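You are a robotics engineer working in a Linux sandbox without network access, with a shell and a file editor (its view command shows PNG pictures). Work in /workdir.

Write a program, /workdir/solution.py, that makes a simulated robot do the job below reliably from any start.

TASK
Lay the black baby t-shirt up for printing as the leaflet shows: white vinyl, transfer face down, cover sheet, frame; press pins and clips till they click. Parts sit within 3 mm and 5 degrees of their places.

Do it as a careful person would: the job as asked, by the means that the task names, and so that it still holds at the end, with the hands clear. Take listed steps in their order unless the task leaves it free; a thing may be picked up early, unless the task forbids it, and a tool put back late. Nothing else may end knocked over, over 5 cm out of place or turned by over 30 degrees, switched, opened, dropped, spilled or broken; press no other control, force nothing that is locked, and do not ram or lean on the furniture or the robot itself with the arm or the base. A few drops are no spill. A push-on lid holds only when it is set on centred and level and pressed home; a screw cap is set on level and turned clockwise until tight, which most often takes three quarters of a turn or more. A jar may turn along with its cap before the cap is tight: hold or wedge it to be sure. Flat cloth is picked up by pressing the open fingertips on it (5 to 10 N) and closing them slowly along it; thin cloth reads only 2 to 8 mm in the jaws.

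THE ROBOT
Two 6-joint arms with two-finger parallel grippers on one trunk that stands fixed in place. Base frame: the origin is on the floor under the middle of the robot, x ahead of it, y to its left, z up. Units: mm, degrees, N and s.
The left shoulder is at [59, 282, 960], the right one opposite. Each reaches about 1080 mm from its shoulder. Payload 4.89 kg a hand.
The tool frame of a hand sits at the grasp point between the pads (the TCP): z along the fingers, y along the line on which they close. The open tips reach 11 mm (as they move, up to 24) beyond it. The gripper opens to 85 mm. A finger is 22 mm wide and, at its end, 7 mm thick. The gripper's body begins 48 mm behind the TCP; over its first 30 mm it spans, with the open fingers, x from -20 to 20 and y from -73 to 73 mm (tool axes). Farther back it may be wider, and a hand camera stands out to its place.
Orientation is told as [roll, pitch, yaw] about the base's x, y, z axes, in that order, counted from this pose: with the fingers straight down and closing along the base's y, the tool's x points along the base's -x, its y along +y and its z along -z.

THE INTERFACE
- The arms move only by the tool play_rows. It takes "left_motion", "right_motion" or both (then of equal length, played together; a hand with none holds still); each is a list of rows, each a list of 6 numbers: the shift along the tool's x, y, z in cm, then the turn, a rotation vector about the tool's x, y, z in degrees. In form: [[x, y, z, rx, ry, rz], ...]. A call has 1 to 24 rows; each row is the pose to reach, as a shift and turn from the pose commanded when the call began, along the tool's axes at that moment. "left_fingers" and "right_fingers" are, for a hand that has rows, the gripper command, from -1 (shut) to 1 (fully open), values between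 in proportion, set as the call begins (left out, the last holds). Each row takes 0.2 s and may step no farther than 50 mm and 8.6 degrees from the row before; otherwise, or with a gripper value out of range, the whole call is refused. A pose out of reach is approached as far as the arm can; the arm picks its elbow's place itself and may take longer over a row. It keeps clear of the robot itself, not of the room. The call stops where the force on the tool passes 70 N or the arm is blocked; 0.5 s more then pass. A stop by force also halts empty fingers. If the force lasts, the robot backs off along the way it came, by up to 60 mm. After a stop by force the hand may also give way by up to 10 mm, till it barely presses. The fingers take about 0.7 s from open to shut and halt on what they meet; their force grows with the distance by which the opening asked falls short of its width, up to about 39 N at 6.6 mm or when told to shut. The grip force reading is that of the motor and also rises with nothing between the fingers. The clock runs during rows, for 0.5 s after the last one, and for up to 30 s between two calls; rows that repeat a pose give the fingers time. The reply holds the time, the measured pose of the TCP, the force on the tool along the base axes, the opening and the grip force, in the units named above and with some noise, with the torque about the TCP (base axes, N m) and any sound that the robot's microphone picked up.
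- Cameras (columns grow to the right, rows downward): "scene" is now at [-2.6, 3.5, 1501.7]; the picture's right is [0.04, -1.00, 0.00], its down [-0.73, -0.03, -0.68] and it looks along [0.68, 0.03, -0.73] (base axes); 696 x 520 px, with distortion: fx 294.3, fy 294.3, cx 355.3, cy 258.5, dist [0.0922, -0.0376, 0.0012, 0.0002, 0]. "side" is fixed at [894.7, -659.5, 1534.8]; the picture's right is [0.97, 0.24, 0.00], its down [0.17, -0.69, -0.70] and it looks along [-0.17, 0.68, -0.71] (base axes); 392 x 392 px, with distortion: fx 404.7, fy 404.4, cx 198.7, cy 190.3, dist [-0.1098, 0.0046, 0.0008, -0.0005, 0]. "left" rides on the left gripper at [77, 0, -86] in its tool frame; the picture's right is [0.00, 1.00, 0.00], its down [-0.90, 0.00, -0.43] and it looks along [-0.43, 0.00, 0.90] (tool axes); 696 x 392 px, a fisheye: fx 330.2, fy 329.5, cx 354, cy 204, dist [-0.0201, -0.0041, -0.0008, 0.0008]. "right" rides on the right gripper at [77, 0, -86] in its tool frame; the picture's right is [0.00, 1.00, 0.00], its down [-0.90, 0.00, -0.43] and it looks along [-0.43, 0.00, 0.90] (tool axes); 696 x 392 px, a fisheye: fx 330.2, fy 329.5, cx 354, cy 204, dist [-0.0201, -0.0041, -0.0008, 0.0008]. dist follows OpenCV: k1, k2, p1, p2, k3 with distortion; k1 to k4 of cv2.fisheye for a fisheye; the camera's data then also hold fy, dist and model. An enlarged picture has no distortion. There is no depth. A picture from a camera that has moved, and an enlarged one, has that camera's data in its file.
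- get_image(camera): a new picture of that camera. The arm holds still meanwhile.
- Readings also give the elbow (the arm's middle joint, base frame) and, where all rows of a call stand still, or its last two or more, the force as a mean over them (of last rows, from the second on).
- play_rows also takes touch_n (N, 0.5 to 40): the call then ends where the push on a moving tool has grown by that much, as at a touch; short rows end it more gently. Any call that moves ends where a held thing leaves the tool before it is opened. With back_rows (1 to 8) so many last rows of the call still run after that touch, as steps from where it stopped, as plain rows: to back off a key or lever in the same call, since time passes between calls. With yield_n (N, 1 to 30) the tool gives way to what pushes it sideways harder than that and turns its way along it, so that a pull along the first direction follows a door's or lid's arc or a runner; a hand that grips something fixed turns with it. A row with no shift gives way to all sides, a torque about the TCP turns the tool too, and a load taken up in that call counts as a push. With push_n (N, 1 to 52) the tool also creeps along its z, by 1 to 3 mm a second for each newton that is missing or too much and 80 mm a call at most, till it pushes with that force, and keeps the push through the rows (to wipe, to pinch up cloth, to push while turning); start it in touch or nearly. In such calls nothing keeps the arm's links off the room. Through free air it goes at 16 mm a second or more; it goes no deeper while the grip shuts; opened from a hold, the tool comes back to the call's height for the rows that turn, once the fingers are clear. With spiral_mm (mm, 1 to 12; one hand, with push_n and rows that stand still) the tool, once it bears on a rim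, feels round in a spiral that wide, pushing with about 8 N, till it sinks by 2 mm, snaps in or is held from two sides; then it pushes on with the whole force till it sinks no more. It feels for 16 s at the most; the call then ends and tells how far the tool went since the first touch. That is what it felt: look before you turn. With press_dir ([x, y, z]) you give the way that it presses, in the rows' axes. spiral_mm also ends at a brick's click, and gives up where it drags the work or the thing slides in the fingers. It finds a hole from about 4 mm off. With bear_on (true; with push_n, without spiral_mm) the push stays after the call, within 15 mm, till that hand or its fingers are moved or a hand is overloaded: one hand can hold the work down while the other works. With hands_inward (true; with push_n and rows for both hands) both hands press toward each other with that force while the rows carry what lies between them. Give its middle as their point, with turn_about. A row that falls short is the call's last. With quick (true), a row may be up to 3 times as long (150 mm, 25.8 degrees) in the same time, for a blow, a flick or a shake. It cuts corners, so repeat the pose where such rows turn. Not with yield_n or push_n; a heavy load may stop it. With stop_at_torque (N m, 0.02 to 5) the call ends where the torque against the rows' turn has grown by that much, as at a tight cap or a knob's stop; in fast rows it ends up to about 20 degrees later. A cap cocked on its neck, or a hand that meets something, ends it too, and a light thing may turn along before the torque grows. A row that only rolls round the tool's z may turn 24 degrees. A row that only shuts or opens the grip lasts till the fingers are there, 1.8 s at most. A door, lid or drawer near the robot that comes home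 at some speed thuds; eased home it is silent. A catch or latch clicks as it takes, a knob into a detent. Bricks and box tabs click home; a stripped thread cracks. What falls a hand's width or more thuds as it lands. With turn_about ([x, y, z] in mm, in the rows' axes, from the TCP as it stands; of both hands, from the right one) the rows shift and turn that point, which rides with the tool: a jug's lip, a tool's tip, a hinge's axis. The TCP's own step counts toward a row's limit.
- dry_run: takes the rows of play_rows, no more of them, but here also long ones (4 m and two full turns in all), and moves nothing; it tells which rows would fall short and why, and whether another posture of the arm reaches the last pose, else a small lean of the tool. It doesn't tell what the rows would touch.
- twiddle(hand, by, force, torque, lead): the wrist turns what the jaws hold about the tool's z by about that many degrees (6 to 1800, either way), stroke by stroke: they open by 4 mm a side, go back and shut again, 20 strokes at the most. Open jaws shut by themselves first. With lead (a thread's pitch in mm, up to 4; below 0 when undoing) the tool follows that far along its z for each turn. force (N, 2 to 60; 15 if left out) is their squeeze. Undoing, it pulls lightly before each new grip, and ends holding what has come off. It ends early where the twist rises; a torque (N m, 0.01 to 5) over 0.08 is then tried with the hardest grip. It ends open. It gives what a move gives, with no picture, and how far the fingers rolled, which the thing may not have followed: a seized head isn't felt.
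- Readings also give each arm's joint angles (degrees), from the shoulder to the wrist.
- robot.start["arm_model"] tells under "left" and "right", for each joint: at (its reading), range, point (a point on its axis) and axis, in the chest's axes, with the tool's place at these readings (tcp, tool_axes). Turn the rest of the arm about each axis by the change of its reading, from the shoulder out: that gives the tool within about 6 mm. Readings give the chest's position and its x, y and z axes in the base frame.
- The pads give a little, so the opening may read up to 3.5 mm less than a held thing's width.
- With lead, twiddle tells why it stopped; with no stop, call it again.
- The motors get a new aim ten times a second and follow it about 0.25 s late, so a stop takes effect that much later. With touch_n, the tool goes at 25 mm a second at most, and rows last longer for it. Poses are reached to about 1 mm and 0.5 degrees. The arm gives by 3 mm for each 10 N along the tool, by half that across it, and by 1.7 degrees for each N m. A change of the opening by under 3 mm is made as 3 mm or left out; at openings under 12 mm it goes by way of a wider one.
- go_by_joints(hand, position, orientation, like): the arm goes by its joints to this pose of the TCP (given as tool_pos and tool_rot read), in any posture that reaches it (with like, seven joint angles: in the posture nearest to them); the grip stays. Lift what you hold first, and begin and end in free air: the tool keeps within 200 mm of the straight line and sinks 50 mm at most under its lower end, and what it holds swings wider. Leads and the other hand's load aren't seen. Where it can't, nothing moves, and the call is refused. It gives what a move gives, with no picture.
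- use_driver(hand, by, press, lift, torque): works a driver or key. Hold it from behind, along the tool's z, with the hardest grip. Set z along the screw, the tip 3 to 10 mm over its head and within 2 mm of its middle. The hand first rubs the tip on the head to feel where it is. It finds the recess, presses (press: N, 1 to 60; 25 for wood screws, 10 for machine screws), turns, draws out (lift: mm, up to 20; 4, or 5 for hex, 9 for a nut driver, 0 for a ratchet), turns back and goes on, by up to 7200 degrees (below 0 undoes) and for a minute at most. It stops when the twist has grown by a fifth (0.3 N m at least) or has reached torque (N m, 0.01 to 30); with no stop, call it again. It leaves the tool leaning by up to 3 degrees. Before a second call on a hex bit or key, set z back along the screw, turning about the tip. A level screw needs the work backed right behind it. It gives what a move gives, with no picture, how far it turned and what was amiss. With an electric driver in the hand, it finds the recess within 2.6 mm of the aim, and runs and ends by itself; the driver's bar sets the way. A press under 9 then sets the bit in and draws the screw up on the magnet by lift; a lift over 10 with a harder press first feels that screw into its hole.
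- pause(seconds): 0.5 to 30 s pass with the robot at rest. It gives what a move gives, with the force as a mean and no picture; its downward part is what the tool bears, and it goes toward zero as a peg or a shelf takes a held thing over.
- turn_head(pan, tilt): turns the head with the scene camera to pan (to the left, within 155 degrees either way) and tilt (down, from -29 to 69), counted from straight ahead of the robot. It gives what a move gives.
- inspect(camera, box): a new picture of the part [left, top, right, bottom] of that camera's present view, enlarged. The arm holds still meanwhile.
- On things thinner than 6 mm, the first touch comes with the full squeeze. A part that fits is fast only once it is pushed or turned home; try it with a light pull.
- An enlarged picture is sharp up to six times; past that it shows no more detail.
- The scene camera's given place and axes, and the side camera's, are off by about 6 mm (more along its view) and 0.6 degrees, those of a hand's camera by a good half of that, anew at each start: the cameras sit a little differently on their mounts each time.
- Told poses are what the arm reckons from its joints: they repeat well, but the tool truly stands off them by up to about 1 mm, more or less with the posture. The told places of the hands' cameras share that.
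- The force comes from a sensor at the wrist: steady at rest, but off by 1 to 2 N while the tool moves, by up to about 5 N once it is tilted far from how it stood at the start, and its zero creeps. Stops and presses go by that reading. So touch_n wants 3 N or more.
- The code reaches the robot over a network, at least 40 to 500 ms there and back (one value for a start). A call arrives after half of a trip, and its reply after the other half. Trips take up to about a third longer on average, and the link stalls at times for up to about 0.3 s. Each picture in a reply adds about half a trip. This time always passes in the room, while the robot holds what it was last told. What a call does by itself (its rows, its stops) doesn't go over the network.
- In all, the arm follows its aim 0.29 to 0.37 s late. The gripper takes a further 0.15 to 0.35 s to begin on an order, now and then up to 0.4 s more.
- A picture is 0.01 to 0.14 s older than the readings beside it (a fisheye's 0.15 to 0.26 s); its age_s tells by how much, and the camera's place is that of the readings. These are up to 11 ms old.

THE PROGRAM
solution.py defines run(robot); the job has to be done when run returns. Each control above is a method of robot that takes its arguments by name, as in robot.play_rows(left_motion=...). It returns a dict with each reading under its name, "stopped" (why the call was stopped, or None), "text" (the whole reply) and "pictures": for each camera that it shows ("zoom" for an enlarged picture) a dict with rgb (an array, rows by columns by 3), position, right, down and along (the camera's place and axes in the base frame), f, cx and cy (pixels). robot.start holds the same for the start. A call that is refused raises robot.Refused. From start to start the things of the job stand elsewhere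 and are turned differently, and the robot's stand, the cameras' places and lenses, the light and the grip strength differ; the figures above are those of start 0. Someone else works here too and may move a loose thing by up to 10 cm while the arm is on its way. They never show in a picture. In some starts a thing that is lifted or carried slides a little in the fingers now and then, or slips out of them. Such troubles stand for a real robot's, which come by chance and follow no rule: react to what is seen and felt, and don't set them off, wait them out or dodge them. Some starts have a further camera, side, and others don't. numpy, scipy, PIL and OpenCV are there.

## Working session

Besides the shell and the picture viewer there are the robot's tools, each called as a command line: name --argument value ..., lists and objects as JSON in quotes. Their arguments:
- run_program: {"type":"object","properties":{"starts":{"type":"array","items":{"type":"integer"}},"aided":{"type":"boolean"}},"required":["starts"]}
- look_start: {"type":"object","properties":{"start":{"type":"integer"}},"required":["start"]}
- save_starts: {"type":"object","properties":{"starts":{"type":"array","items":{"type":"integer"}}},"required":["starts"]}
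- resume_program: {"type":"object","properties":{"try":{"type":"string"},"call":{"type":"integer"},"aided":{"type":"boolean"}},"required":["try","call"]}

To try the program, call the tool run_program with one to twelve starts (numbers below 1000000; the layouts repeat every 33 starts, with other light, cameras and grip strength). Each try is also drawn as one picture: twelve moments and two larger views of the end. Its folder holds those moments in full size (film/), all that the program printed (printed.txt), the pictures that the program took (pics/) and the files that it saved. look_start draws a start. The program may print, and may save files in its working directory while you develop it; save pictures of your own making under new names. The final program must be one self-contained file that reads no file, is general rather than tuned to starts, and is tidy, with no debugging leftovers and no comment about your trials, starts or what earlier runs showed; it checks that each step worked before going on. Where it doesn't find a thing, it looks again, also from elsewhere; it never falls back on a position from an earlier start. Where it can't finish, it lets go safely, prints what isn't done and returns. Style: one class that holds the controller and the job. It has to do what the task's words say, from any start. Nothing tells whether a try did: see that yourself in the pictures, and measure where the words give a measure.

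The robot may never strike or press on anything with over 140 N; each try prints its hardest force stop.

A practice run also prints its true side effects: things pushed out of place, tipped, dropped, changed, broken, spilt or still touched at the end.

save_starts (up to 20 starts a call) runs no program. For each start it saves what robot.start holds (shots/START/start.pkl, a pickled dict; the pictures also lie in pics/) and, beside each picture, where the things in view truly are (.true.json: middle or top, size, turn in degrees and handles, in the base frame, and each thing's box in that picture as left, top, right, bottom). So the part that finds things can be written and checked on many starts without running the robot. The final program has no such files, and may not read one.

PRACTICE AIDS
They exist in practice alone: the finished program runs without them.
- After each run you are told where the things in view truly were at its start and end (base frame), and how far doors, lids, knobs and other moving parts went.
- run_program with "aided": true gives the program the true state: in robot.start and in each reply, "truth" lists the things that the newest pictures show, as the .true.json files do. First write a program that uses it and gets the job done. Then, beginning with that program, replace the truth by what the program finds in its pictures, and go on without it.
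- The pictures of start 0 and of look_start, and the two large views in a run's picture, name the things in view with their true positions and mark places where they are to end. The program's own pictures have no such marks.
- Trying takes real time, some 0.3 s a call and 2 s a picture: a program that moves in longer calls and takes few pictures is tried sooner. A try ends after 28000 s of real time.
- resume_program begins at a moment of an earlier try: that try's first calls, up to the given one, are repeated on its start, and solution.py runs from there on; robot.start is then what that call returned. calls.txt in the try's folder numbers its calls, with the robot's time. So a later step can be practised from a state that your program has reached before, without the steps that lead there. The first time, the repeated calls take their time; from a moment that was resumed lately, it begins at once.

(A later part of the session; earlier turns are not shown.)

```bash
cd /workdir && cat src/50_find.py src/55_spot.py
```

```text
    # ------------------------------------------------------------------ finding the workplace

    def viewpoints(self, hand, points, distances, asides=((-14, 0), (2, 0)), leans=(-25, -10, 5, 20), rolls=(0,)):
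        """Free tool poses whose camera faces the points, and the share of the points that each sees."""
        target = points.mean(0)
        heading = np.degrees(np.arctan2(target[1] - 420 * self.SIDE[hand], target[0] - 60))
        poses = []
        for yaw, lean, roll, distance, (down, right) in itertools.product(
                range(-90, 91, 30), leans, rolls, distances, asides):
            pose = self.tool_pose((0, 0, 0), heading + yaw, lean, roll)
            camera = pose @ self.LENS
            ray = camera[:3, :3] @ np.r_[np.tan(np.radians([right, down])), 1]
            poses.append(self.shifted(pose, target - distance * ray / np.linalg.norm(ray) - camera[:3, 3]))
        poses = np.array(poses)
        poses = poses[poses[:, 2, 3] > self.table[2, 3] + 115]
        poses = poses[self.room(hand, poses, 85.0) > 12]
        balls = self.gripper(85.0)
        balls = balls[(balls[:, 0] < 50) & (balls[:, 3] > 3)]
        centres = self.apply(np.linalg.inv(self.LENS), balls[:, :3])
        screens = np.vstack([self.furniture, self.shape("platen", self.things["platen"])[:1]])
        shares = []
        for camera in poses @ self.LENS:
            rays = self.apply(np.linalg.inv(camera), points)
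            rays /= np.linalg.norm(rays, axis=1, keepdims=True)
            covered = np.sum(centres ** 2, 1) - (rays @ centres.T) ** 2 < (balls[:, 3] + 3) ** 2
            inside = (rays[:, 2] > 0.66) & (rays[:, 1] > -0.62)
            shares.append(np.mean(inside & ~covered.any(1) & ~self.screened(camera[:3, 3], points, screens)))
        return poses, np.array(shares)

    def look(self, points, hands=HANDS, distance=260.0, unlike=()):
        """A picture of the points from as straight above as a hand gets, and not from near earlier ones."""
        options = []
        for hand in hands:
            poses, shares = self.viewpoints(hand, points, (distance, distance * 1.25))
            for pose, share in zip(poses, shares):
                eye = (pose @ self.LENS)[:3, 3]
                sight = eye - points.mean(0)
                slant = np.degrees(np.arctan2(np.hypot(*sight[:2]), sight[2]))
                way = self.twist(np.linalg.inv(self.tool(hand)) @ pose)
                cost = 150 * (1 - share) + slant + 0.1 * np.linalg.norm(sight)
                cost += 0.02 * np.linalg.norm(way[:3]) + 0.04 * np.linalg.norm(way[3:])
                cost += sum(max(0.0, 130 - np.linalg.norm(eye - view["told"][:3, 3])) for view in unlike)
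                options.append((cost, hand, pose))
        for _, hand, pose in sorted(options, key=lambda option: option[0])[:12]:
            if self.route(hand, self.tool(hand), pose, 85.0) is not None:
                self.travel(hand, pose, 85.0)
                return self.picture(hand, points)
        raise self.Setback("there is no place to look from")

    def patch(self, pose, box, count=5):
        """A grid of points over a box (x0, x1, y0, y1) in a pose's frame."""
        xs, ys = np.meshgrid(np.linspace(*box[:2], count), np.linspace(*box[2:], count))
        return self.apply(pose, np.c_[xs.ravel(), ys.ravel(), np.zeros(count ** 2)])

    @staticmethod
    def grown(box, by):
        return (box[0] - by, box[1] + by, box[2] - by, box[3] + by)

    def spot_platen(self, view):
        """The rough pose of the platen in a wide picture, or None."""
        view["wood"] = np.zeros(3)
        grid, tones, seen = self.plan_view([view], (800, 0, self.TABLE_HEIGHT + self.PLATEN_HEIGHT), (330, 420), 3.0)
        tones -= self.commonest(tones[seen], self.WOOD, (0.25, 0.15, 0.1, 0.06))
        evidence = seen * (1.0 * self.coloured(tones, "platen", "shirt") - self.coloured(tones, "table", "shade"))
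        score, platen = self.match(grid, evidence, [(-1, self.grown(self.PLATEN, 28)), (1, self.PLATEN)],
                                   range(-135, -44, 3))
        if score < 0.6:
            return None
        return self.fit([view], "platen", platen, [8, 8, 0.1, 0.1, 0.1, 4], (10, 7, 5))[0]

    def set_platen(self, platen):
        """Notes the platen's pose and, from it, that of the table to which it is fixed."""
        self.things["platen"] = platen
        table = platen @ self.level(*self.TABLE_FROM_PLATEN)
        table[2, 3] = platen[2, 3] - self.PLATEN_HEIGHT
        self.set_table(table)

    def find_workplace(self):
        """Looks over the room with the head, the hands held aside, then measures the platen with each hand."""
        for hand in self.HANDS:
            self.line(hand, self.raised(self.tool(hand), max(0.0, 1050 - self.tool(hand)[2, 3])), 85.0)
            self.park(hand)
        for pan, tilt in ((0, 45), (-12, 52), (12, 38), (0, 58)):
            self.note(self.robot.turn_head(pan=pan, tilt=tilt))
            platen = self.spot_platen(self.enlarged("scene", [168, 80, 528, 440]))
            if platen is not None:
                self.set_platen(platen)
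                if all(self.calibrate(hand) for hand in ("right", "left")):
                    return
                for hand in self.HANDS:
                    self.park(hand)
        raise self.Setback("the platen was not found")

    def calibration_poses(self, hand, count=7):
        """Views of the platen that between them tell the most about the camera's mount."""
        corners = self.patch(self.things["platen"], self.grown(self.PLATEN, 6), 3)
        poses, shares = self.viewpoints(hand, corners, (215, 300), ((-14, 0), (-8, 18), (-8, -18)),
                                        (-28, -8, 12, 28), (-18, 0, 18))
        poses = poses[shares >= min(0.99, np.sort(shares)[-3 * count])]
        slopes = []
        for camera in poses @ self.LENS:
            rays = self.apply(np.linalg.inv(camera), corners)
            rows = []
            for ray, corner in zip(rays, corners - corners.mean(0)):
                for aside in np.linalg.svd(ray[None])[2][1:]:
                    outer = camera[:3, :3] @ aside
                    rows.append(np.r_[outer, np.cross(corner, outer)[2] / 57.3, aside, np.cross(ray, aside) / 57.3])
            slopes.append(np.array(rows).T @ np.array(rows))
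        known = np.diag(np.array([20, 20, 20, 5, 4, 4, 5, 0.4, 0.4, 0.4]) ** -2.0)
        chosen = []
        for _ in range(count):
            gains = np.linalg.slogdet(known + np.array(slopes))[1]
            gains[chosen] = -np.inf
            chosen.append(int(gains.argmax()))
            known = known + slopes[chosen[-1]]
        return sorted(poses[chosen], key=lambda pose: self.yaw_of(pose @ self.DOWN))

    def calibrate(self, hand):
        """Measures the platen as this arm reckons it, together with the error of its camera's mount."""
        rough = self.things["platen"]
        views = []
        for pose in self.calibration_poses(hand):
            if self.route(hand, self.tool(hand), pose, 85.0) is not None:
                self.travel(hand, pose, 85.0)
                views.append(self.picture(hand, self.patch(rough, self.grown(self.PLATEN, 25))))
        self.wood[hand] = np.median([self.wood_tone(view) for view in views], axis=0)
        rough = self.level(*rough[:3, 3], self.yaw_of(rough))
        grid, tones, seen = self.plan_view(views, rough[:3, 3], 190, 2.0)
        evidence = seen * (2.0 * self.coloured(tones, "platen", "shirt") - 1)
        rough = self.match(grid, evidence, [(-1, self.grown(self.PLATEN, 15)), (1, self.PLATEN)],
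                           self.yaw_of(rough) + np.arange(-4, 5, 2))[1]
        platen, share = self.fit(views, "platen", rough, [15, 15, 4, 0.05, 0.05, 4], (10, 7, 4, 3, 2, 1.2, 1.2),
                                 calibrate=True)
        self.say('calibrated', hand, round(share, 2), platen[:3, 3])
        if share < 0.6 or len(views) < 4:
            return False
        self.platen[hand] = self.level(*platen[:3, 3], self.yaw_of(platen))
        self.set_platen(self.platen[hand])
        return True

    def survey(self, unlike=()):
        """Pictures of the whole table top."""
        regions = [("left", (-300, -20, 20, 349)), ("left", (-20, 260, 60, 349)), ("left", (-300, -120, -150, 150)),
                   ("right", (-60, 166, -150, 150)), ("right", (-60, 166, -349, -60)), ("right", (-300, -20, -349, -20))]
        return [self.look(self.patch(self.table, box), (hand,), 310.0, unlike) for hand, box in regions]

    # ------------------------------------------------------------------ finding the parts

    def screens(self, *without, margin=0.0):
        """The solids that may hide a thing: the furniture and all other things."""
        rows = self.clutter(*without)
        rows[:, 12:15] += margin
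        return np.vstack([self.furniture, rows])

    def table_plan(self, views, near, span, step, screens, height=0.0):
        """A plan view of the table's top round a point, or of all of it."""
        middle = self.table[:3, 3] if near is None else np.r_[near[:2], self.table[2, 3]]
        grid, tones, seen = self.plan_view(views, middle + (0, 0, height), self.TABLE_HALF if near is None else span,
                                           step, screens)
        inside = np.abs(self.apply(np.linalg.inv(self.table), grid)[..., :2]) < np.subtract(self.TABLE_HALF, 2)
        return grid, tones, seen & inside.all(2)

    def spot_flat(self, name, views, near=None):
        """The pose of a flat part that lies on the table, or None."""
        screens = self.screens(name)
        grid, tones, seen = self.table_plan(views, near, 230, 2.0, screens, 7.0 if name == "shirt" else 1.0)
        part = self.FLAT[name]
        plates = part["plates"] if name == "frame" else part["plates"][:1]
        patches = [(-1, self.grown(plate, 8)) for plate in plates] + [(1, plate) for plate in plates]
        if name in ("vinyl", "transfer"):
            patches.append((0, (-35, 35, -35, 35)))
        if name == "shirt":
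            patches = [(weight, self.grown(self.CLOTH, by)) for weight, by in ((-1, 16), (0, 8), (1, 0))]
        evidence = seen * (2.0 * self.coloured(tones, "red" if name == "pad" else name) - 1)
        middle = self.level(0, np.mean([box[2:] for _, box in patches]), 0)
        centred = [(weight, np.subtract(box, [0, 0, middle[1, 3], middle[1, 3]])) for weight, box in patches]
        score, rough = self.match(grid, evidence, centred, range(0, 180, 3))
        rough[2, 3] = self.table[2, 3]
        if score < 0.3:
            return None
        around = self.patch(rough, (-105, 105, -105, 105))[None]
        view = max(views, key=lambda view: self.sample(view, around)[1].mean() ** 2 * view["f"]
                   / np.linalg.norm(view["told"][:3, 3] - rough[:3, 3]) ** 2)
        fits = []
        for turn in (0, 90, 180, 270) if name == "shirt" else (0, 180):
            pose = rough @ self.level(0, 0, 0, turn) @ np.linalg.inv(middle)
            pose, share = self.fit([view], name, pose, [3, 3, 0.5, 0.02, 0.02, 2], (4.5, 3, 2, 1.5), screens)
            fits.append((share + self.tab_seen(name, view, pose), share, pose))
        _, share, pose = max(fits, key=lambda fit: fit[0])
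        return pose if share > (0.2 if name == "shirt" else 0.4) else None

    def tab_seen(self, name, view, pose):
        """How well a picture bears out the tab's place: by its hue, or by the edges of the shirt's board."""
        if name == "shirt":
            own, pixels, normals, strength = self.trace(view, name, pose, 2.0, ())
            error = np.abs(np.sum((self.project(view, self.apply(pose, own))[0] - pixels) * normals, axis=1))
            jutting = (np.abs(own[:, 0]) > 64) | (own[:, 1] > 96)
            return np.sum(strength[jutting] * (error[jutting] < 2)) / max(jutting.sum(), 1)
        x, y, turn, width, _, top = self.FLAT[name]["tabs"][0]
        across, up = np.meshgrid(np.linspace(-0.4, 0.4, 5) * width, np.linspace(0.1, 0.8, 4) * top)
        tones, seen = self.sample(view, self.apply(pose @ self.level(x, y, 0, turn), np.dstack([across, 0 * up, up])))
        hue = np.array(self.COLOURS["red" if name == "pad" else name][:2])
        return np.mean(np.where(seen, (tones - self.wood_tone(view))[..., :2] @ hue > 0.4 * hue @ hue, 0.5))

    def spot_block(self, views):
        """The pose of the wooden pin block, by its two dark holes, or None."""
        screens = self.screens("block", margin=3.0)
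        best = (0.3, None)
        for view in views:
            grid, tones, seen = self.table_plan([view], None, None, 1.5, screens, self.BLOCK[5])
            dark = cv2.morphologyEx(tones[..., 2], cv2.MORPH_BLACKHAT, np.ones((9, 9), np.uint8))
            count, _, stats, centres = cv2.connectedComponentsWithStats(np.uint8(seen & (dark > 0.5)))
            holes = [grid[0, 0] + 1.5 * np.r_[centres[i], 0] for i in range(1, count)
                     if stats[i, 4] > 6 and stats[i, 2:4].max() < 10]
            for one, other in itertools.combinations(holes, 2):
                if abs(np.linalg.norm(one - other) - 2 * self.BLOCK_HOLES[1][0]) < 4:
                    rough = self.level(*(one + other)[:2] / 2, self.table[2, 3],
                                       np.degrees(np.arctan2(*(one - other)[1::-1])))
                    pose, share = self.fit([view], "block", rough, [2, 2, 0.5, 0.02, 0.02, 3], (3, 1.5), screens)
                    best = max(best, (share, pose), key=lambda option: option[0])
        return best[1]

    def sighted(self, view, point, height):
        """The point at a height that lies before a point of the table in a picture."""
        eye = self.camera(view)[:3, 3]
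        return point + (eye - point) * height / (eye[2] - point[2])

    def lying_pin(self, middle, heading):
        """The pose of a pin that rests on its collar and its tip."""
        return self.level(*middle[:2], self.table[2, 3], heading) @ self.resting("pin")

    @staticmethod
    def likeness(kind, tones):
        """How much tones are like a clip's red or a pin's bare metal."""
        return tones[..., 0] / 0.7 if kind == "clip" else (tones[..., 1] - tones[..., 0] / 2) / 0.22

    def pin_scores(self, view, poses, screens):
        """For each of some like poses of a pin, the share of its outline that is an edge with calm beyond it."""
        eye = self.camera(view)[:3, 3]
        middle = poses[len(poses) // 2]
        own_eye = self.apply(np.linalg.inv(middle), eye)
        edges = np.vstack([self.outline("pin", own_eye), self.collar_edges(own_eye, self.ROUND["pin"])])
        edges = edges[~self.screened(eye, self.apply(middle, edges[:, :3]), screens)]
        if len(edges) < 30:
            return np.zeros(len(poses))
        samples = []
        for offset in (-0.3, 0.3, 0.9, 1.5):
            points = np.einsum("nij,kj->nki", poses[:, :3, :3], edges[:, :3] + offset * edges[:, 3:6])
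            samples.append(self.sample(view, points + poses[:, None, :3, 3]))
        edge, beyond = (np.linalg.norm(samples[i][0] - samples[i + 1][0], axis=2) for i in (0, 2))
        seen = samples[0][1] & samples[3][1]
        return np.sum(seen * (edge - beyond) / (edge + beyond + 0.04), axis=1) / np.maximum(seen.sum(1), 60)

    def fit_pin(self, view, pose, screens):
        """Fits a lying pin to a picture; returns its pose and its score."""
        lying = self.resting("pin")
        for spans, counts in (((4.2, 3, 6), (13, 13, 9)), ((0.8, 0.6, 1.6), (7, 7, 7))):
            moves = [self.level(along, aside, 0, turn) for along, aside, turn in itertools.product(
                *[np.linspace(-span, span, count) for span, count in zip(spans, counts)])]
            poses = pose @ np.linalg.inv(lying) @ np.array(moves) @ lying
            scores = self.pin_scores(view, poses, screens)
            pose = poses[scores.argmax()]
        return pose, scores.max()

    def collar_seen(self, view, pose):
        """How much more the pin's look changes along it at its collar than at the like place near its tip."""
        eye = self.apply(np.linalg.inv(pose), self.camera(view)[:3, 3])
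        side = np.array([-eye[1], eye[0], 0]) / np.hypot(*eye[:2])
        aside, along = np.meshgrid(np.arange(-6.5, 6.6, 0.5), np.arange(7.5, 19.6, 0.5))
        changes = []
        for station in (along, self.PIN_LENGTH - along):
            tones, seen = self.sample(view, self.apply(pose, aside[..., None] * side + station[..., None] * [0, 0, 1]))
            tones = cv2.blur(tones, (3, 1))
            changes.append(np.mean(np.linalg.norm(tones[2:] - tones[:-2], axis=2) * seen[2:] * seen[:-2]))
        return changes[0] / (changes[1] + 0.002)

    def spot_small(self, kind, view, without, near=None, span=60):
        """Pins or clips on the table in one picture, as (merit, pose)."""
        screens = self.screens(*without, margin=1.5)
        grid, tones, seen = self.table_plan([view], near, span, 1.0, screens)
        like = np.float32(self.likeness(kind, tones))
        if kind == "pin":
            like = cv2.morphologyEx(like * seen, cv2.MORPH_TOPHAT, np.ones((21, 21), np.uint8))
        evidence = seen * np.clip(4 * like - 2, -1, 1)
        heat = cv2.GaussianBlur(np.float32(evidence > 0), (0, 0), 4)
        found = []
        for _ in range(8):
            _, peak, _, (column, row) = cv2.minMaxLoc(heat)
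            if peak < 0.35:
                break
            part = np.s_[max(row - 42, 0):row + 43, max(column - 42, 0):column + 43]
            cv2.circle(heat, (column, row), 14, 0, -1)
            if kind == "clip":
                rough = self.level(*self.sighted(view, grid[row, column], self.CLIP_HEIGHT / 2)[:2], self.table[2, 3])
                pose, merit = self.fit([view], kind, rough, [5, 5, 0.05, 0.02, 0.02, 0.02], (5, 3, 1.5, 1), screens)
                found += [(merit * peak, pose)] * bool(merit > 0.4)
                continue
            merit, rough = self.match(grid[part], evidence[part], self.PIN_PATCHES, range(0, 180, 4))
            core = np.abs(self.apply(np.linalg.inv(rough), grid)[..., :2] / (22, 2.5)).max(2) < 1
            heat[cv2.dilate(np.uint8(core), np.ones((11, 11))) > 0] = 0
            if merit > 0.55 and evidence[core].mean() > 0.3:
                middle = self.sighted(view, rough[:3, 3], 6.5)
                fits = [self.fit_pin(view, self.lying_pin(middle, self.yaw_of(rough) + turn), screens) for turn in (0, 180)]
                found.append((merit, max(fits, key=lambda fit: fit[1] * self.collar_seen(view, fit[0]))[0]))
        return found

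    def middle(self, name, pose):
        """The middle of a thing."""
        kind = self.kind(name)
        if kind in self.ROUND:
            return self.apply(pose, (0, 0, self.ROUND[kind][-1][0] / 2))
        return self.apply(pose, (0, np.mean(self.FLAT[kind]["plates"][0][2:]) if kind in ("pad", "shirt") else 0, 0))

    def take_stock(self, views):
        """Finds every part that isn't laid yet; returns the names of those not found."""
        loose = [name for name in self.PARTS if name not in self.laid]
        for name in loose + ["block"]:
            self.things.pop(name, None)
        for name in [name for name in loose if name in self.FLAT]:
            pose = self.spot_flat(name, views)
            if pose is not None:
                self.things[name] = pose
        for kind in ("clip", "pin"):
            found = sorted((item for view in views for item in self.spot_small(kind, view, ())), key=lambda item: -item[0])
            names, taken = [name for name in loose if self.kind(name) == kind], []
            for _, pose in found:
                middle = self.middle(kind, pose)
                if names and all(np.linalg.norm(middle - other) > 12 for other in taken):
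                    taken.append(middle)
                    self.things[names.pop(0)] = pose
        block = self.spot_block(views)
        if block is not None:
            self.things["block"] = block
        return [name for name in loose if name not in self.things]
```

```bash
cd /workdir && cat src/60_plan.py
```

```text
    # ------------------------------------------------------------------ planning

    @classmethod
    def resting(cls, kind):
        """A thing's pose on the table, in a level frame there; a pin rests on its collar and its tip."""
        if kind != "pin":
            return np.eye(4)
        return cls.pose((0, 0, 5.8), (0, 95.1, 0)) @ cls.pose((0, 0, -cls.PIN_LENGTH / 2))

    @classmethod
    def upright_grip(cls, floor, top, yaw, lean, aside=0.0, width=0.0):
        """The tool pose round something upright at the origin, with the fingers' lowest edge at a height."""
        height = floor + 11 * abs(np.sin(np.radians(lean)))
        along = aside - np.tan(np.radians(lean)) * max(top - height, 0) / 2
        return cls.level(0, 0, 0, yaw) @ cls.tool_pose((along, 0, height), 0, lean, opening=width)

    @classmethod
    def pin_grip(cls, station, slope, flip):
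        """The tool pose across a lying pin, this far from its foot; slope > 0 leans toward its tip."""
        sine, cosine = np.sin(np.radians(slope)), np.cos(np.radians(slope))
        along = station - cls.PIN_LENGTH / 2 - 11 * cosine * np.clip(slope / 25, -1, 1)
        return cls.tool_pose((along, 0, 0.8 + 11 * abs(sine)), flip, -slope if flip else slope)

    @classmethod
    def tab_grips(cls, kind, any_way):
        """Grips on a flat part's tabs: by their faces or, if any way will do, by their edges."""
        floor = cls.FLAT[kind]["thick"] + 2.5
        for (x, y, turn, width, gauge, top), flip, lean in itertools.product(
                cls.FLAT[kind]["tabs"], (0, 180), range(-48, 49, 8)):
            tab = cls.level(x, y, 0, turn)
            grip = tab @ cls.upright_grip(floor, top, flip, lean)
            yield abs(lean) / 4 + 2 * (x * grip[0, 0] > 0), grip, 18.0, gauge
            for aside in (0, -4, 4, -8, 8) if any_way and gauge > 2 else ():
                yield (8 + abs(lean) / 4 + abs(aside), tab @ cls.upright_grip(floor, top, flip + 90, lean, aside, width),
                       width + 10.0, width)

    @classmethod
    def clip_grips(cls, any_way):
        for yaw, lean, aside, floor in itertools.product(range(0, 360, 10), range(-30, 41, 10), (0, -3, 3, -6, 6),
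                                                         (4, 10) if any_way else (4,)):
            if floor + 11 * abs(np.sin(np.radians(lean))) < 14:
                yield (abs(lean) / 2 + 1.5 * abs(aside) + floor - 4,
                       cls.upright_grip(floor, cls.CLIP_HEIGHT, yaw, lean, aside), 26.0, 16.0)

    @classmethod
    def pin_grips(cls, any_way):
        """Slanting grips by which a pin can be stood up or, if any way will do, also others across it or end to end."""
        if not any_way:
            for station, slope, flip in itertools.product((31, 34, 37, 40), range(30, 61, 5), (0, 180)):
                if station - 22 * np.cos(np.radians(slope)) + 6 * np.sin(np.radians(slope)) > 18:
                    yield abs(station - 34) / 3, cls.pin_grip(station, slope, flip), 20.0, 8.0
            return
        for station, slope, flip in itertools.product(range(-6, 51, 4), range(-50, 51, 10), (0, 180)):
            ends = station - 11 * np.cos(np.radians(slope)) * (np.clip(slope / 25, -1, 1) + np.array([1, -1]))
            if 4 < station + 10 * (slope == 0) and station - 10 * (slope == 0) < 43:
                cost = abs(station - 22) / 4 + abs(slope) / 5
                yield cost, cls.pin_grip(station, slope, flip), 22.0, 13.0
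                if (ends[0] > 18 and slope > -15) or (ends[1] < 9.5 and slope < 15):
                    yield cost + 3, cls.pin_grip(station, slope, flip), 13.0, 8.0
        for station, roll, flip in itertools.product((-6, -2), (-15, 15), (0, 180)):
            tips = (station - cls.PIN_LENGTH / 2, 3.3 * np.tan(np.radians(-roll if flip else roll)), 4.4)
            yield 18, cls.tool_pose(tips, flip, 0, roll), 13.0, 8.0
        for skew, aside, lean, flip in itertools.product(range(-20, 21, 4), range(-9, 10), (0, -5, 5), (90, 270)):
            worst = abs(aside) + cls.PIN_LENGTH / 2 * abs(np.sin(np.radians(skew)))
            if worst < 10:
                yield (10 + abs(skew) / 3 + worst ** 2 / 8 + abs(lean),
                       cls.upright_grip(0.8, 0, flip + skew, lean, aside, cls.PIN_LENGTH), 58.0, cls.PIN_LENGTH)

    @classmethod
    @functools.cache
    def grips(cls, kind, any_way):
        """Grips on a resting thing, without a hand, the best first: those by which it can be laid or, if asked, any."""
        found = {"pin": cls.pin_grips, "clip": cls.clip_grips}.get(kind, functools.partial(cls.tab_grips, kind))(any_way)
        back = np.linalg.inv(cls.resting(kind))
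        return sorted((cls.Hold(cost, None, back @ grip, opening, width) for cost, grip, opening, width in found),
                      key=lambda hold: hold.cost)

    def lifts(self, name, out=(0, 0, 0)):
        """The shifts of the hand as it comes down to a resting thing and as it lifts it."""
        heights = (0, 20, self.HOVER, self.HOVER + 30 * (name in self.FLAT))
        shifts = {(0, 0, height) for height in heights[:3]} | {(*out[:2], height) for height in heights}
        return sorted(shifts, key=lambda shift: shift[2])

    def ease(self, hand, tools, opening, clutter, shifts):
        """A cost for how tight a hand finds these poses, each shifted in all these ways; infinite if too tight."""
        costs = np.full(len(tools), np.inf)
        spare = self.reach(hand, tools)
        index = np.flatnonzero(spare > 6)
        gap = np.full(len(index), 100.0)
        for shift in shifts:
            if len(index):
                gap = np.minimum(gap, self.room(hand, tools[index] + self.pose(shift) - np.eye(4), opening, clutter))
                index, gap = index[gap > 1.2], gap[gap > 1.2]
        costs[index] = 20 / gap + np.maximum(50 - spare[index], 0) / 8
        return costs

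    def holds(self, name, grips, pose, clutter, shifts):
        """Holds that either hand can take with these grips on a thing at a pose, the best first."""
        found = []
        for hand in self.HANDS:
            count = len(found)
            for first in range(0, len(grips), 120):
                for opening in {grip.opening for grip in grips[first:first + 120]}:
                    group = [grip._replace(hand=hand) for grip in grips[first:first + 120] if grip.opening == opening]
                    costs = self.ease(hand, pose @ np.array([hold.grip for hold in group]), opening, clutter, shifts)
                    found += [hold._replace(cost=hold.cost + cost + self.distrust(name, hold))
                              for hold, cost in zip(group, costs) if cost < np.inf]
                if sum(hold.cost < group[-1].cost + 5 for hold in found[count:]) > 25:
                    break
        return sorted(found, key=lambda hold: hold.cost)

    def distrust(self, name, hold):
        """A cost for the holds like this one that have gone wrong on a thing."""
        return 8.0 * sum(other == name and failed.hand == hold.hand and np.abs(failed.grip - hold.grip)[:3, :3].max() < 0.3
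                         for other, failed in self.failed)

    def varied(self, holds, count):
        """The best few of the holds for each hand, none much like another."""
        chosen = {hand: [] for hand in self.HANDS}
        for hold in holds:
            others = chosen[hold.hand]
            if len(others) < count and all(np.abs(hold.grip - other.grip)[:3, :3].max() > 0.2 for other in others):
                others.append(hold)
        return sum(chosen.values(), [])

    def best_holds(self, holds, poses, clutter, shifts):
        """For each of a thing's poses, the least cost of one of the holds there, and which it is."""
        costs = np.array([hold.cost + self.ease(hold.hand, poses @ hold.grip, hold.opening, clutter, shifts)
                          for hold in holds])
        return costs.min(0), costs.argmin(0)

    def reach_costs(self, holds, poses):
        """The same by the arms' reach alone."""
        spare = np.array([self.reach(hold.hand, poses @ hold.grip) for hold in holds])
        costs = np.where(spare > 6, np.maximum(60 - spare, 0) / 6, np.inf) + [[hold.cost] for hold in holds]
        return costs.min(0)

    def places(self, name):
        """The poses in which a part may end."""
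        kind, platen = self.kind(name), self.things["platen"]
        if kind in self.FLAT:
            turns = (0, 180) if kind == "frame" else (0,)
            return np.array([platen @ self.level(0, 0, self.FLAT[kind]["seat"], turn) for turn in turns])
        spots, height = (self.PIN_HOLES, -self.PIN_STUB) if kind == "pin" else (self.POSTS, self.CLIP_SEAT)
        taken = [self.things[other][:2, 3] for other in self.laid if self.kind(other) == kind]
        return np.array([platen @ self.level(x, y, height, turn) for x, y in spots for turn in range(0, 360, 15)
                         if all(np.linalg.norm(self.apply(platen, (x, y, 0))[:2] - other) > 20 for other in taken)])

    def lay_with(self, name, hold, clutter):
        """The hold with the cost of laying the part by it added, and the place that is easiest."""
        goals = self.places(name)
        tools = goals @ hold.grip
        costs = self.ease(hold.hand, tools, hold.opening, clutter, self.lifts(name))
        costs += np.degrees(np.arccos(np.clip(-tools[:, 2, 2], -1, 1))) / 20
        return hold._replace(cost=hold.cost + costs.min()), goals[costs.argmin()]

    def way_out(self, name, pose, clutter):
        """The level shift that draws a resting thing clear of what overhangs it at the platen, or None."""
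        balls = self.carried(pose[None], self.filling(name, 5.0))[0]
        platen = self.things["platen"]
        overhang = np.vstack([self.shape("platen", platen)[:1]] + [self.shape(part, self.things[part]) for part in self.laid])
        overhang[:, 14] = 200
        if self.gaps(balls, overhang).min() > 3 or balls[:, 2].max() > platen[2, 3] + 12:
            return np.zeros(3)
        others = np.vstack([self.furniture, clutter[self.gaps(np.c_[clutter[:, 9:12], 0 * clutter[:, 0]], overhang) > 0]])
        least = min(self.gaps(balls + (0, 0, 2.5, 0), others).min() - 0.5, 1.5)
        ways = [np.array([np.cos(angle), np.sin(angle), 0, 0]) for angle in np.radians(np.arange(0, 360, 15))]
        for distance in range(2, 70, 2):
            ways = [way for way in ways if self.gaps(balls + distance * way + (0, 0, 2.5, 0), others).min() > least]
            gaps = [self.gaps(balls + distance * way, overhang).min() for way in ways]
            if ways and max(gaps) > 4:
                return distance * ways[np.argmax(gaps)][:3]
        return None

    def plan_lay(self, name, pose, clutter):
        """Moves straight to the part's place, the best first."""
        out = self.way_out(name, pose, clutter)
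        holds = [] if out is None else self.holds(name, self.grips(self.kind(name), False), pose, clutter, self.lifts(name, out))
        options = [self.lay_with(name, hold, clutter) for hold in (self.varied(holds, 6) if "clip" in name else holds[:40])]
        return [self.Move("lay", hold, goal, out) for hold, goal in sorted(options, key=lambda option: option[0].cost)
                if hold.cost < np.inf]

    def free_space(self, name, clutter, keep_clear=None):
        """A function that tells how far a resting thing, at each of many poses, is from all else on the table."""
        step, half = 3.0, np.array(self.TABLE_HALF)
        grid = np.dstack(np.meshgrid(*[np.arange(-h, h + step, step) for h in half], [0.4], indexing="ij"))
        points = self.apply(self.table, grid)
        free = self.gaps(np.dstack([points, np.zeros(points.shape[:2])]), np.vstack([self.furniture, clutter]))
        free = np.minimum(free, (half - np.abs(grid[..., :2])).min(2))
        if keep_clear is not None:
            free = np.minimum(free, cKDTree(keep_clear[:, :2]).query(points[..., :2])[0] - 15)
        balls = self.filling(name, 12.0)
        balls = balls[np.unique(self.apply(self.resting(self.kind(name)), balls[:, :3])[:, :2].round(), axis=0,
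                                return_index=True)[1]]

        def clearance(poses):
            at = self.carried(np.linalg.inv(self.table) @ poses, balls)
            cells = np.clip(np.round((at[..., :2] + half) / step).astype(int), 0, np.subtract(free.shape, 1))
            return (free[cells[..., 0], cells[..., 1]] - at[..., 3]).min(1)
        return clearance

    def plan_shift(self, name, pose, clutter, keep_clear=None):
        """Moves to a free spot on the table from which the part can be laid, the best first."""
        out = self.way_out(name, pose, clutter)
        holds = [] if out is None else self.holds(name, self.grips(self.kind(name), True), pose, clutter, self.lifts(name, out))
        return [self.Move("shift", hold, spot, out)
                for hold, spot in self.spots(name, pose, self.varied(holds, 8), clutter, keep_clear)]

    def spots(self, name, pose, holds, clutter, keep_clear=None):
        """Pairs of one of the holds and a free spot where it can set the part down, the best first."""
        kind = self.kind(name)
        onward = self.varied([grip._replace(hand=hand) for grip in self.grips(kind, False) for hand in self.HANDS],
                             4 if kind == "clip" else 30) if holds else []
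        if keep_clear is None:
            onward = [self.lay_with(name, hold, clutter)[0] for hold in onward]
            onward = [hold for hold in onward if hold.cost < np.inf]
        if not onward:
            return []
        clearance = self.free_space(name, clutter, keep_clear)
        step, least = (12, 7) if kind in self.FLAT else (25, 16)
        places = np.array(list(itertools.product(*[np.arange(50 - h, h - 49, step) for h in self.TABLE_HALF])))
        spots, costs = [], []
        for yaw in range(0, 360, 15):
            poses = np.tile(self.level(0, 0, 0, yaw), (len(places), 1, 1))
            poses[:, :2, 3] = places
            poses = self.table @ poses @ self.resting(kind)
            free = clearance(poses)
            spots.append(poses[free > least])
            costs.append(20 * least / np.minimum(free[free > least], 3.5 * least))
        spots = np.concatenate(spots)
        if not len(spots):
            return []
        costs = np.concatenate(costs) + np.linalg.norm(spots[:, :3, 3] - pose[:3, 3], axis=1) / 60
        guess = costs + self.reach_costs(holds, spots) + self.reach_costs(onward, spots)
        order = np.argsort(guess)[:min(np.isfinite(guess).sum(), 1500)]
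        options = []
        for first in range(0, len(order), 60):
            index = order[first:first + 60]
            there, which = self.best_holds(holds, spots[index], clutter, self.lifts(name))
            index, which, there = index[there < np.inf], which[there < np.inf], there[there < np.inf]
            if len(index):
                totals = costs[index] + there + self.best_holds(onward, spots[index], clutter, self.lifts(name))[0]
                options += [option for option in zip(totals, which, index) if option[0] < np.inf]
            if len(options) > 10:
                break
        return [(holds[which], spots[index]) for _, which, index in sorted(options)]

    @classmethod
    @functools.cache
    def presses(cls):
        """Ways to set the fingertips on the shirt's cloth, for dragging it."""
        x0, x1, y0, y1, _, top = cls.CLOTH
        found = []
        for x, y, yaw, lean, opening in itertools.product(
                np.linspace(x0 + 14, x1 - 14, 5), np.linspace(y0 + 14, y1 - 14, 5), range(0, 360, 15),
                range(-48, 49, 12), (0.0, 44.0)):
            grip = cls.level(x, y, 0, yaw) @ cls.upright_grip(top, 0, 0, lean, width=opening)
            tips = cls.apply(cls.level(x, y, 0, yaw), [(0, -opening / 2, 0), (0, opening / 2, 0)])[:, :2]
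            if np.all((tips > (x0 + 12, y0 + 12)) & (tips < (x1 - 12, y1 - 12))):
                off_centre = np.hypot(x - (x0 + x1) / 2, y - (y0 + y1) / 2)
                found.append(cls.Hold(abs(lean) / 8 + off_centre / 8 + 5 * (opening == 0), None, grip, opening, 0.0))
        return sorted(found, key=lambda hold: hold.cost)

    def plan_drag(self, name, pose, clutter):
        """Straight drags of the shirt under the fingertips to where it can be gripped, the best first."""
        if name != "shirt":
            return []
        clearance = self.free_space(name, clutter)
        start = clearance(pose[None])[0]
        lengths, shifts = np.arange(10.0, 300, 10), []
        for heading in np.radians(np.arange(0, 360, 5)):
            way = np.outer(lengths, (np.cos(heading), np.sin(heading), 0))
            free = clearance(np.array([self.shifted(pose, shift) for shift in way]))
            fine = np.cumprod(free >= np.minimum(start - 2.5 + lengths / 30, 8)).astype(bool)
            shifts += [(length / 25 + 40 / np.clip(free[:i + 1], 2, 20).mean(), shift)
                       for i, (length, shift) in enumerate(zip(lengths[fine], way[fine]))]
        if not shifts:
            return []
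        goals = np.array([self.shifted(pose, shift) for _, shift in shifts])
        grips = self.varied([grip._replace(hand=hand) for grip in self.grips(name, True) for hand in self.HANDS], 40)
        costs = np.array([cost for cost, _ in shifts])
        guess = costs + self.reach_costs(grips, goals)
        order = np.argsort(guess)[:min(np.isfinite(guess).sum(), 200)]
        if not len(order):
            return []
        totals = costs[order] + self.best_holds(grips, goals[order], clutter, self.lifts(name))[0]
        presses = self.holds(name, self.presses(), pose, np.vstack([clutter, self.shape(name, pose)[-1:]]), self.lifts(name)[:3])
        moves = []
        for index in order[np.argsort(totals)[:min(np.isfinite(totals).sum(), 10)]]:
            shift = shifts[index][1] * min(1.0, self.DRAG_STEP / np.linalg.norm(shifts[index][1]))
            way = [shift / 2, shift, shift + (0, 0, self.HOVER)]
            moves += [self.Move("drag", press, self.shifted(pose, shift), np.zeros(3)) for press in self.varied(presses, 12)
                      if self.ease(press.hand, (pose @ press.grip)[None], press.opening, clutter, way)[0] < np.inf]
            if len(moves) > 5:
                return sorted(moves, key=lambda move: move.hold.cost)
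        return moves

    def swept(self, name, pose, move):
        """Balls that fill the room that a move takes up near the table."""
        poses = [self.shifted(pose, share * move.out) for share in np.linspace(0, 1, 12)] + [move.goal]
        tools = np.array([pose, poses[-2], move.goal]) @ move.hold.grip
        balls = np.vstack([self.carried(np.array(poses), self.filling(name)).reshape(-1, 4),
                           self.carried(tools, self.gripper(move.hold.opening)).reshape(-1, 4)])
        return balls[balls[:, 2] - balls[:, 3] < self.table[2, 3] + 30]

    def carry_height(self, name, goal):
        """How far over its goal a carried thing arrives."""
        if name in self.FLAT:
            return self.table[2, 3] + self.lifts(name)[-1][2] - goal[2, 3]
        return self.HOVER + 10 * (goal[2, 2] > 0.5)

    def passable(self, name, moves):
        """The first of the moves for which there are free ways to the thing and on with it, or None."""
        pose = self.things[name]
        for move in moves[:3] + moves[3::4][:5]:
            hand, grip, opening = move.hold[1:4]
            if self.route(hand, self.tool(hand), self.raised(pose @ grip, self.HOVER), opening) is None:
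                continue
            lifted = self.shifted(pose @ grip, self.lifts(name, move.out)[-1])
            over = self.raised(move.goal @ grip, self.carry_height(name, move.goal))
            load = self.load(name, np.linalg.inv(grip))
            if move.how == "drag" or self.route(hand, lifted, over, move.hold.width, load, (name,)) is not None:
                return move
        return None

    def next_move(self, name):
        """What to move next, and how, to get a part laid: the part itself or a pin or clip in its way."""
        pose = self.things[name]
        small = [other for other in self.things
                 if self.kind(other) in self.ROUND and other != name and other not in self.laid]
        for planners in ((self.plan_lay, self.plan_shift), (self.plan_drag,)):
            for planner in planners:
                move = self.passable(name, planner(name, pose, self.clutter(name)))
                if move:
                    return name, move
            for planner in planners if small else ():
                for move in planner(name, pose, self.clutter(name, *small))[:1]:
                    swept = self.swept(name, pose, move)
                    gaps = {other: self.gaps(swept, self.shape(other, self.things[other])).min() for other in small}
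                    for other in sorted((other for other in small if gaps[other] < 18), key=gaps.get):
                        aside = self.passable(other, self.plan_shift(other, self.things[other], self.clutter(other), swept))
                        if aside:
                            return other, aside
        return name, None

    def hemmed_in(self):
        """The loose clips that no hand could take once the flat parts lie on the platen."""
        stack = [self.shape(name, self.places(name)[0]) for name in self.FLAT]
        stack = np.vstack(stack + [self.shape("platen", self.things["platen"])])
        clips = [name for name in self.things if self.kind(name) == "clip" and name not in self.laid]
        return [name for name in clips
                if not any(hold.cost < 30 for hold in self.holds(name, self.grips("clip", False), self.things[name],
                                                                 stack, self.lifts(name)))]
```

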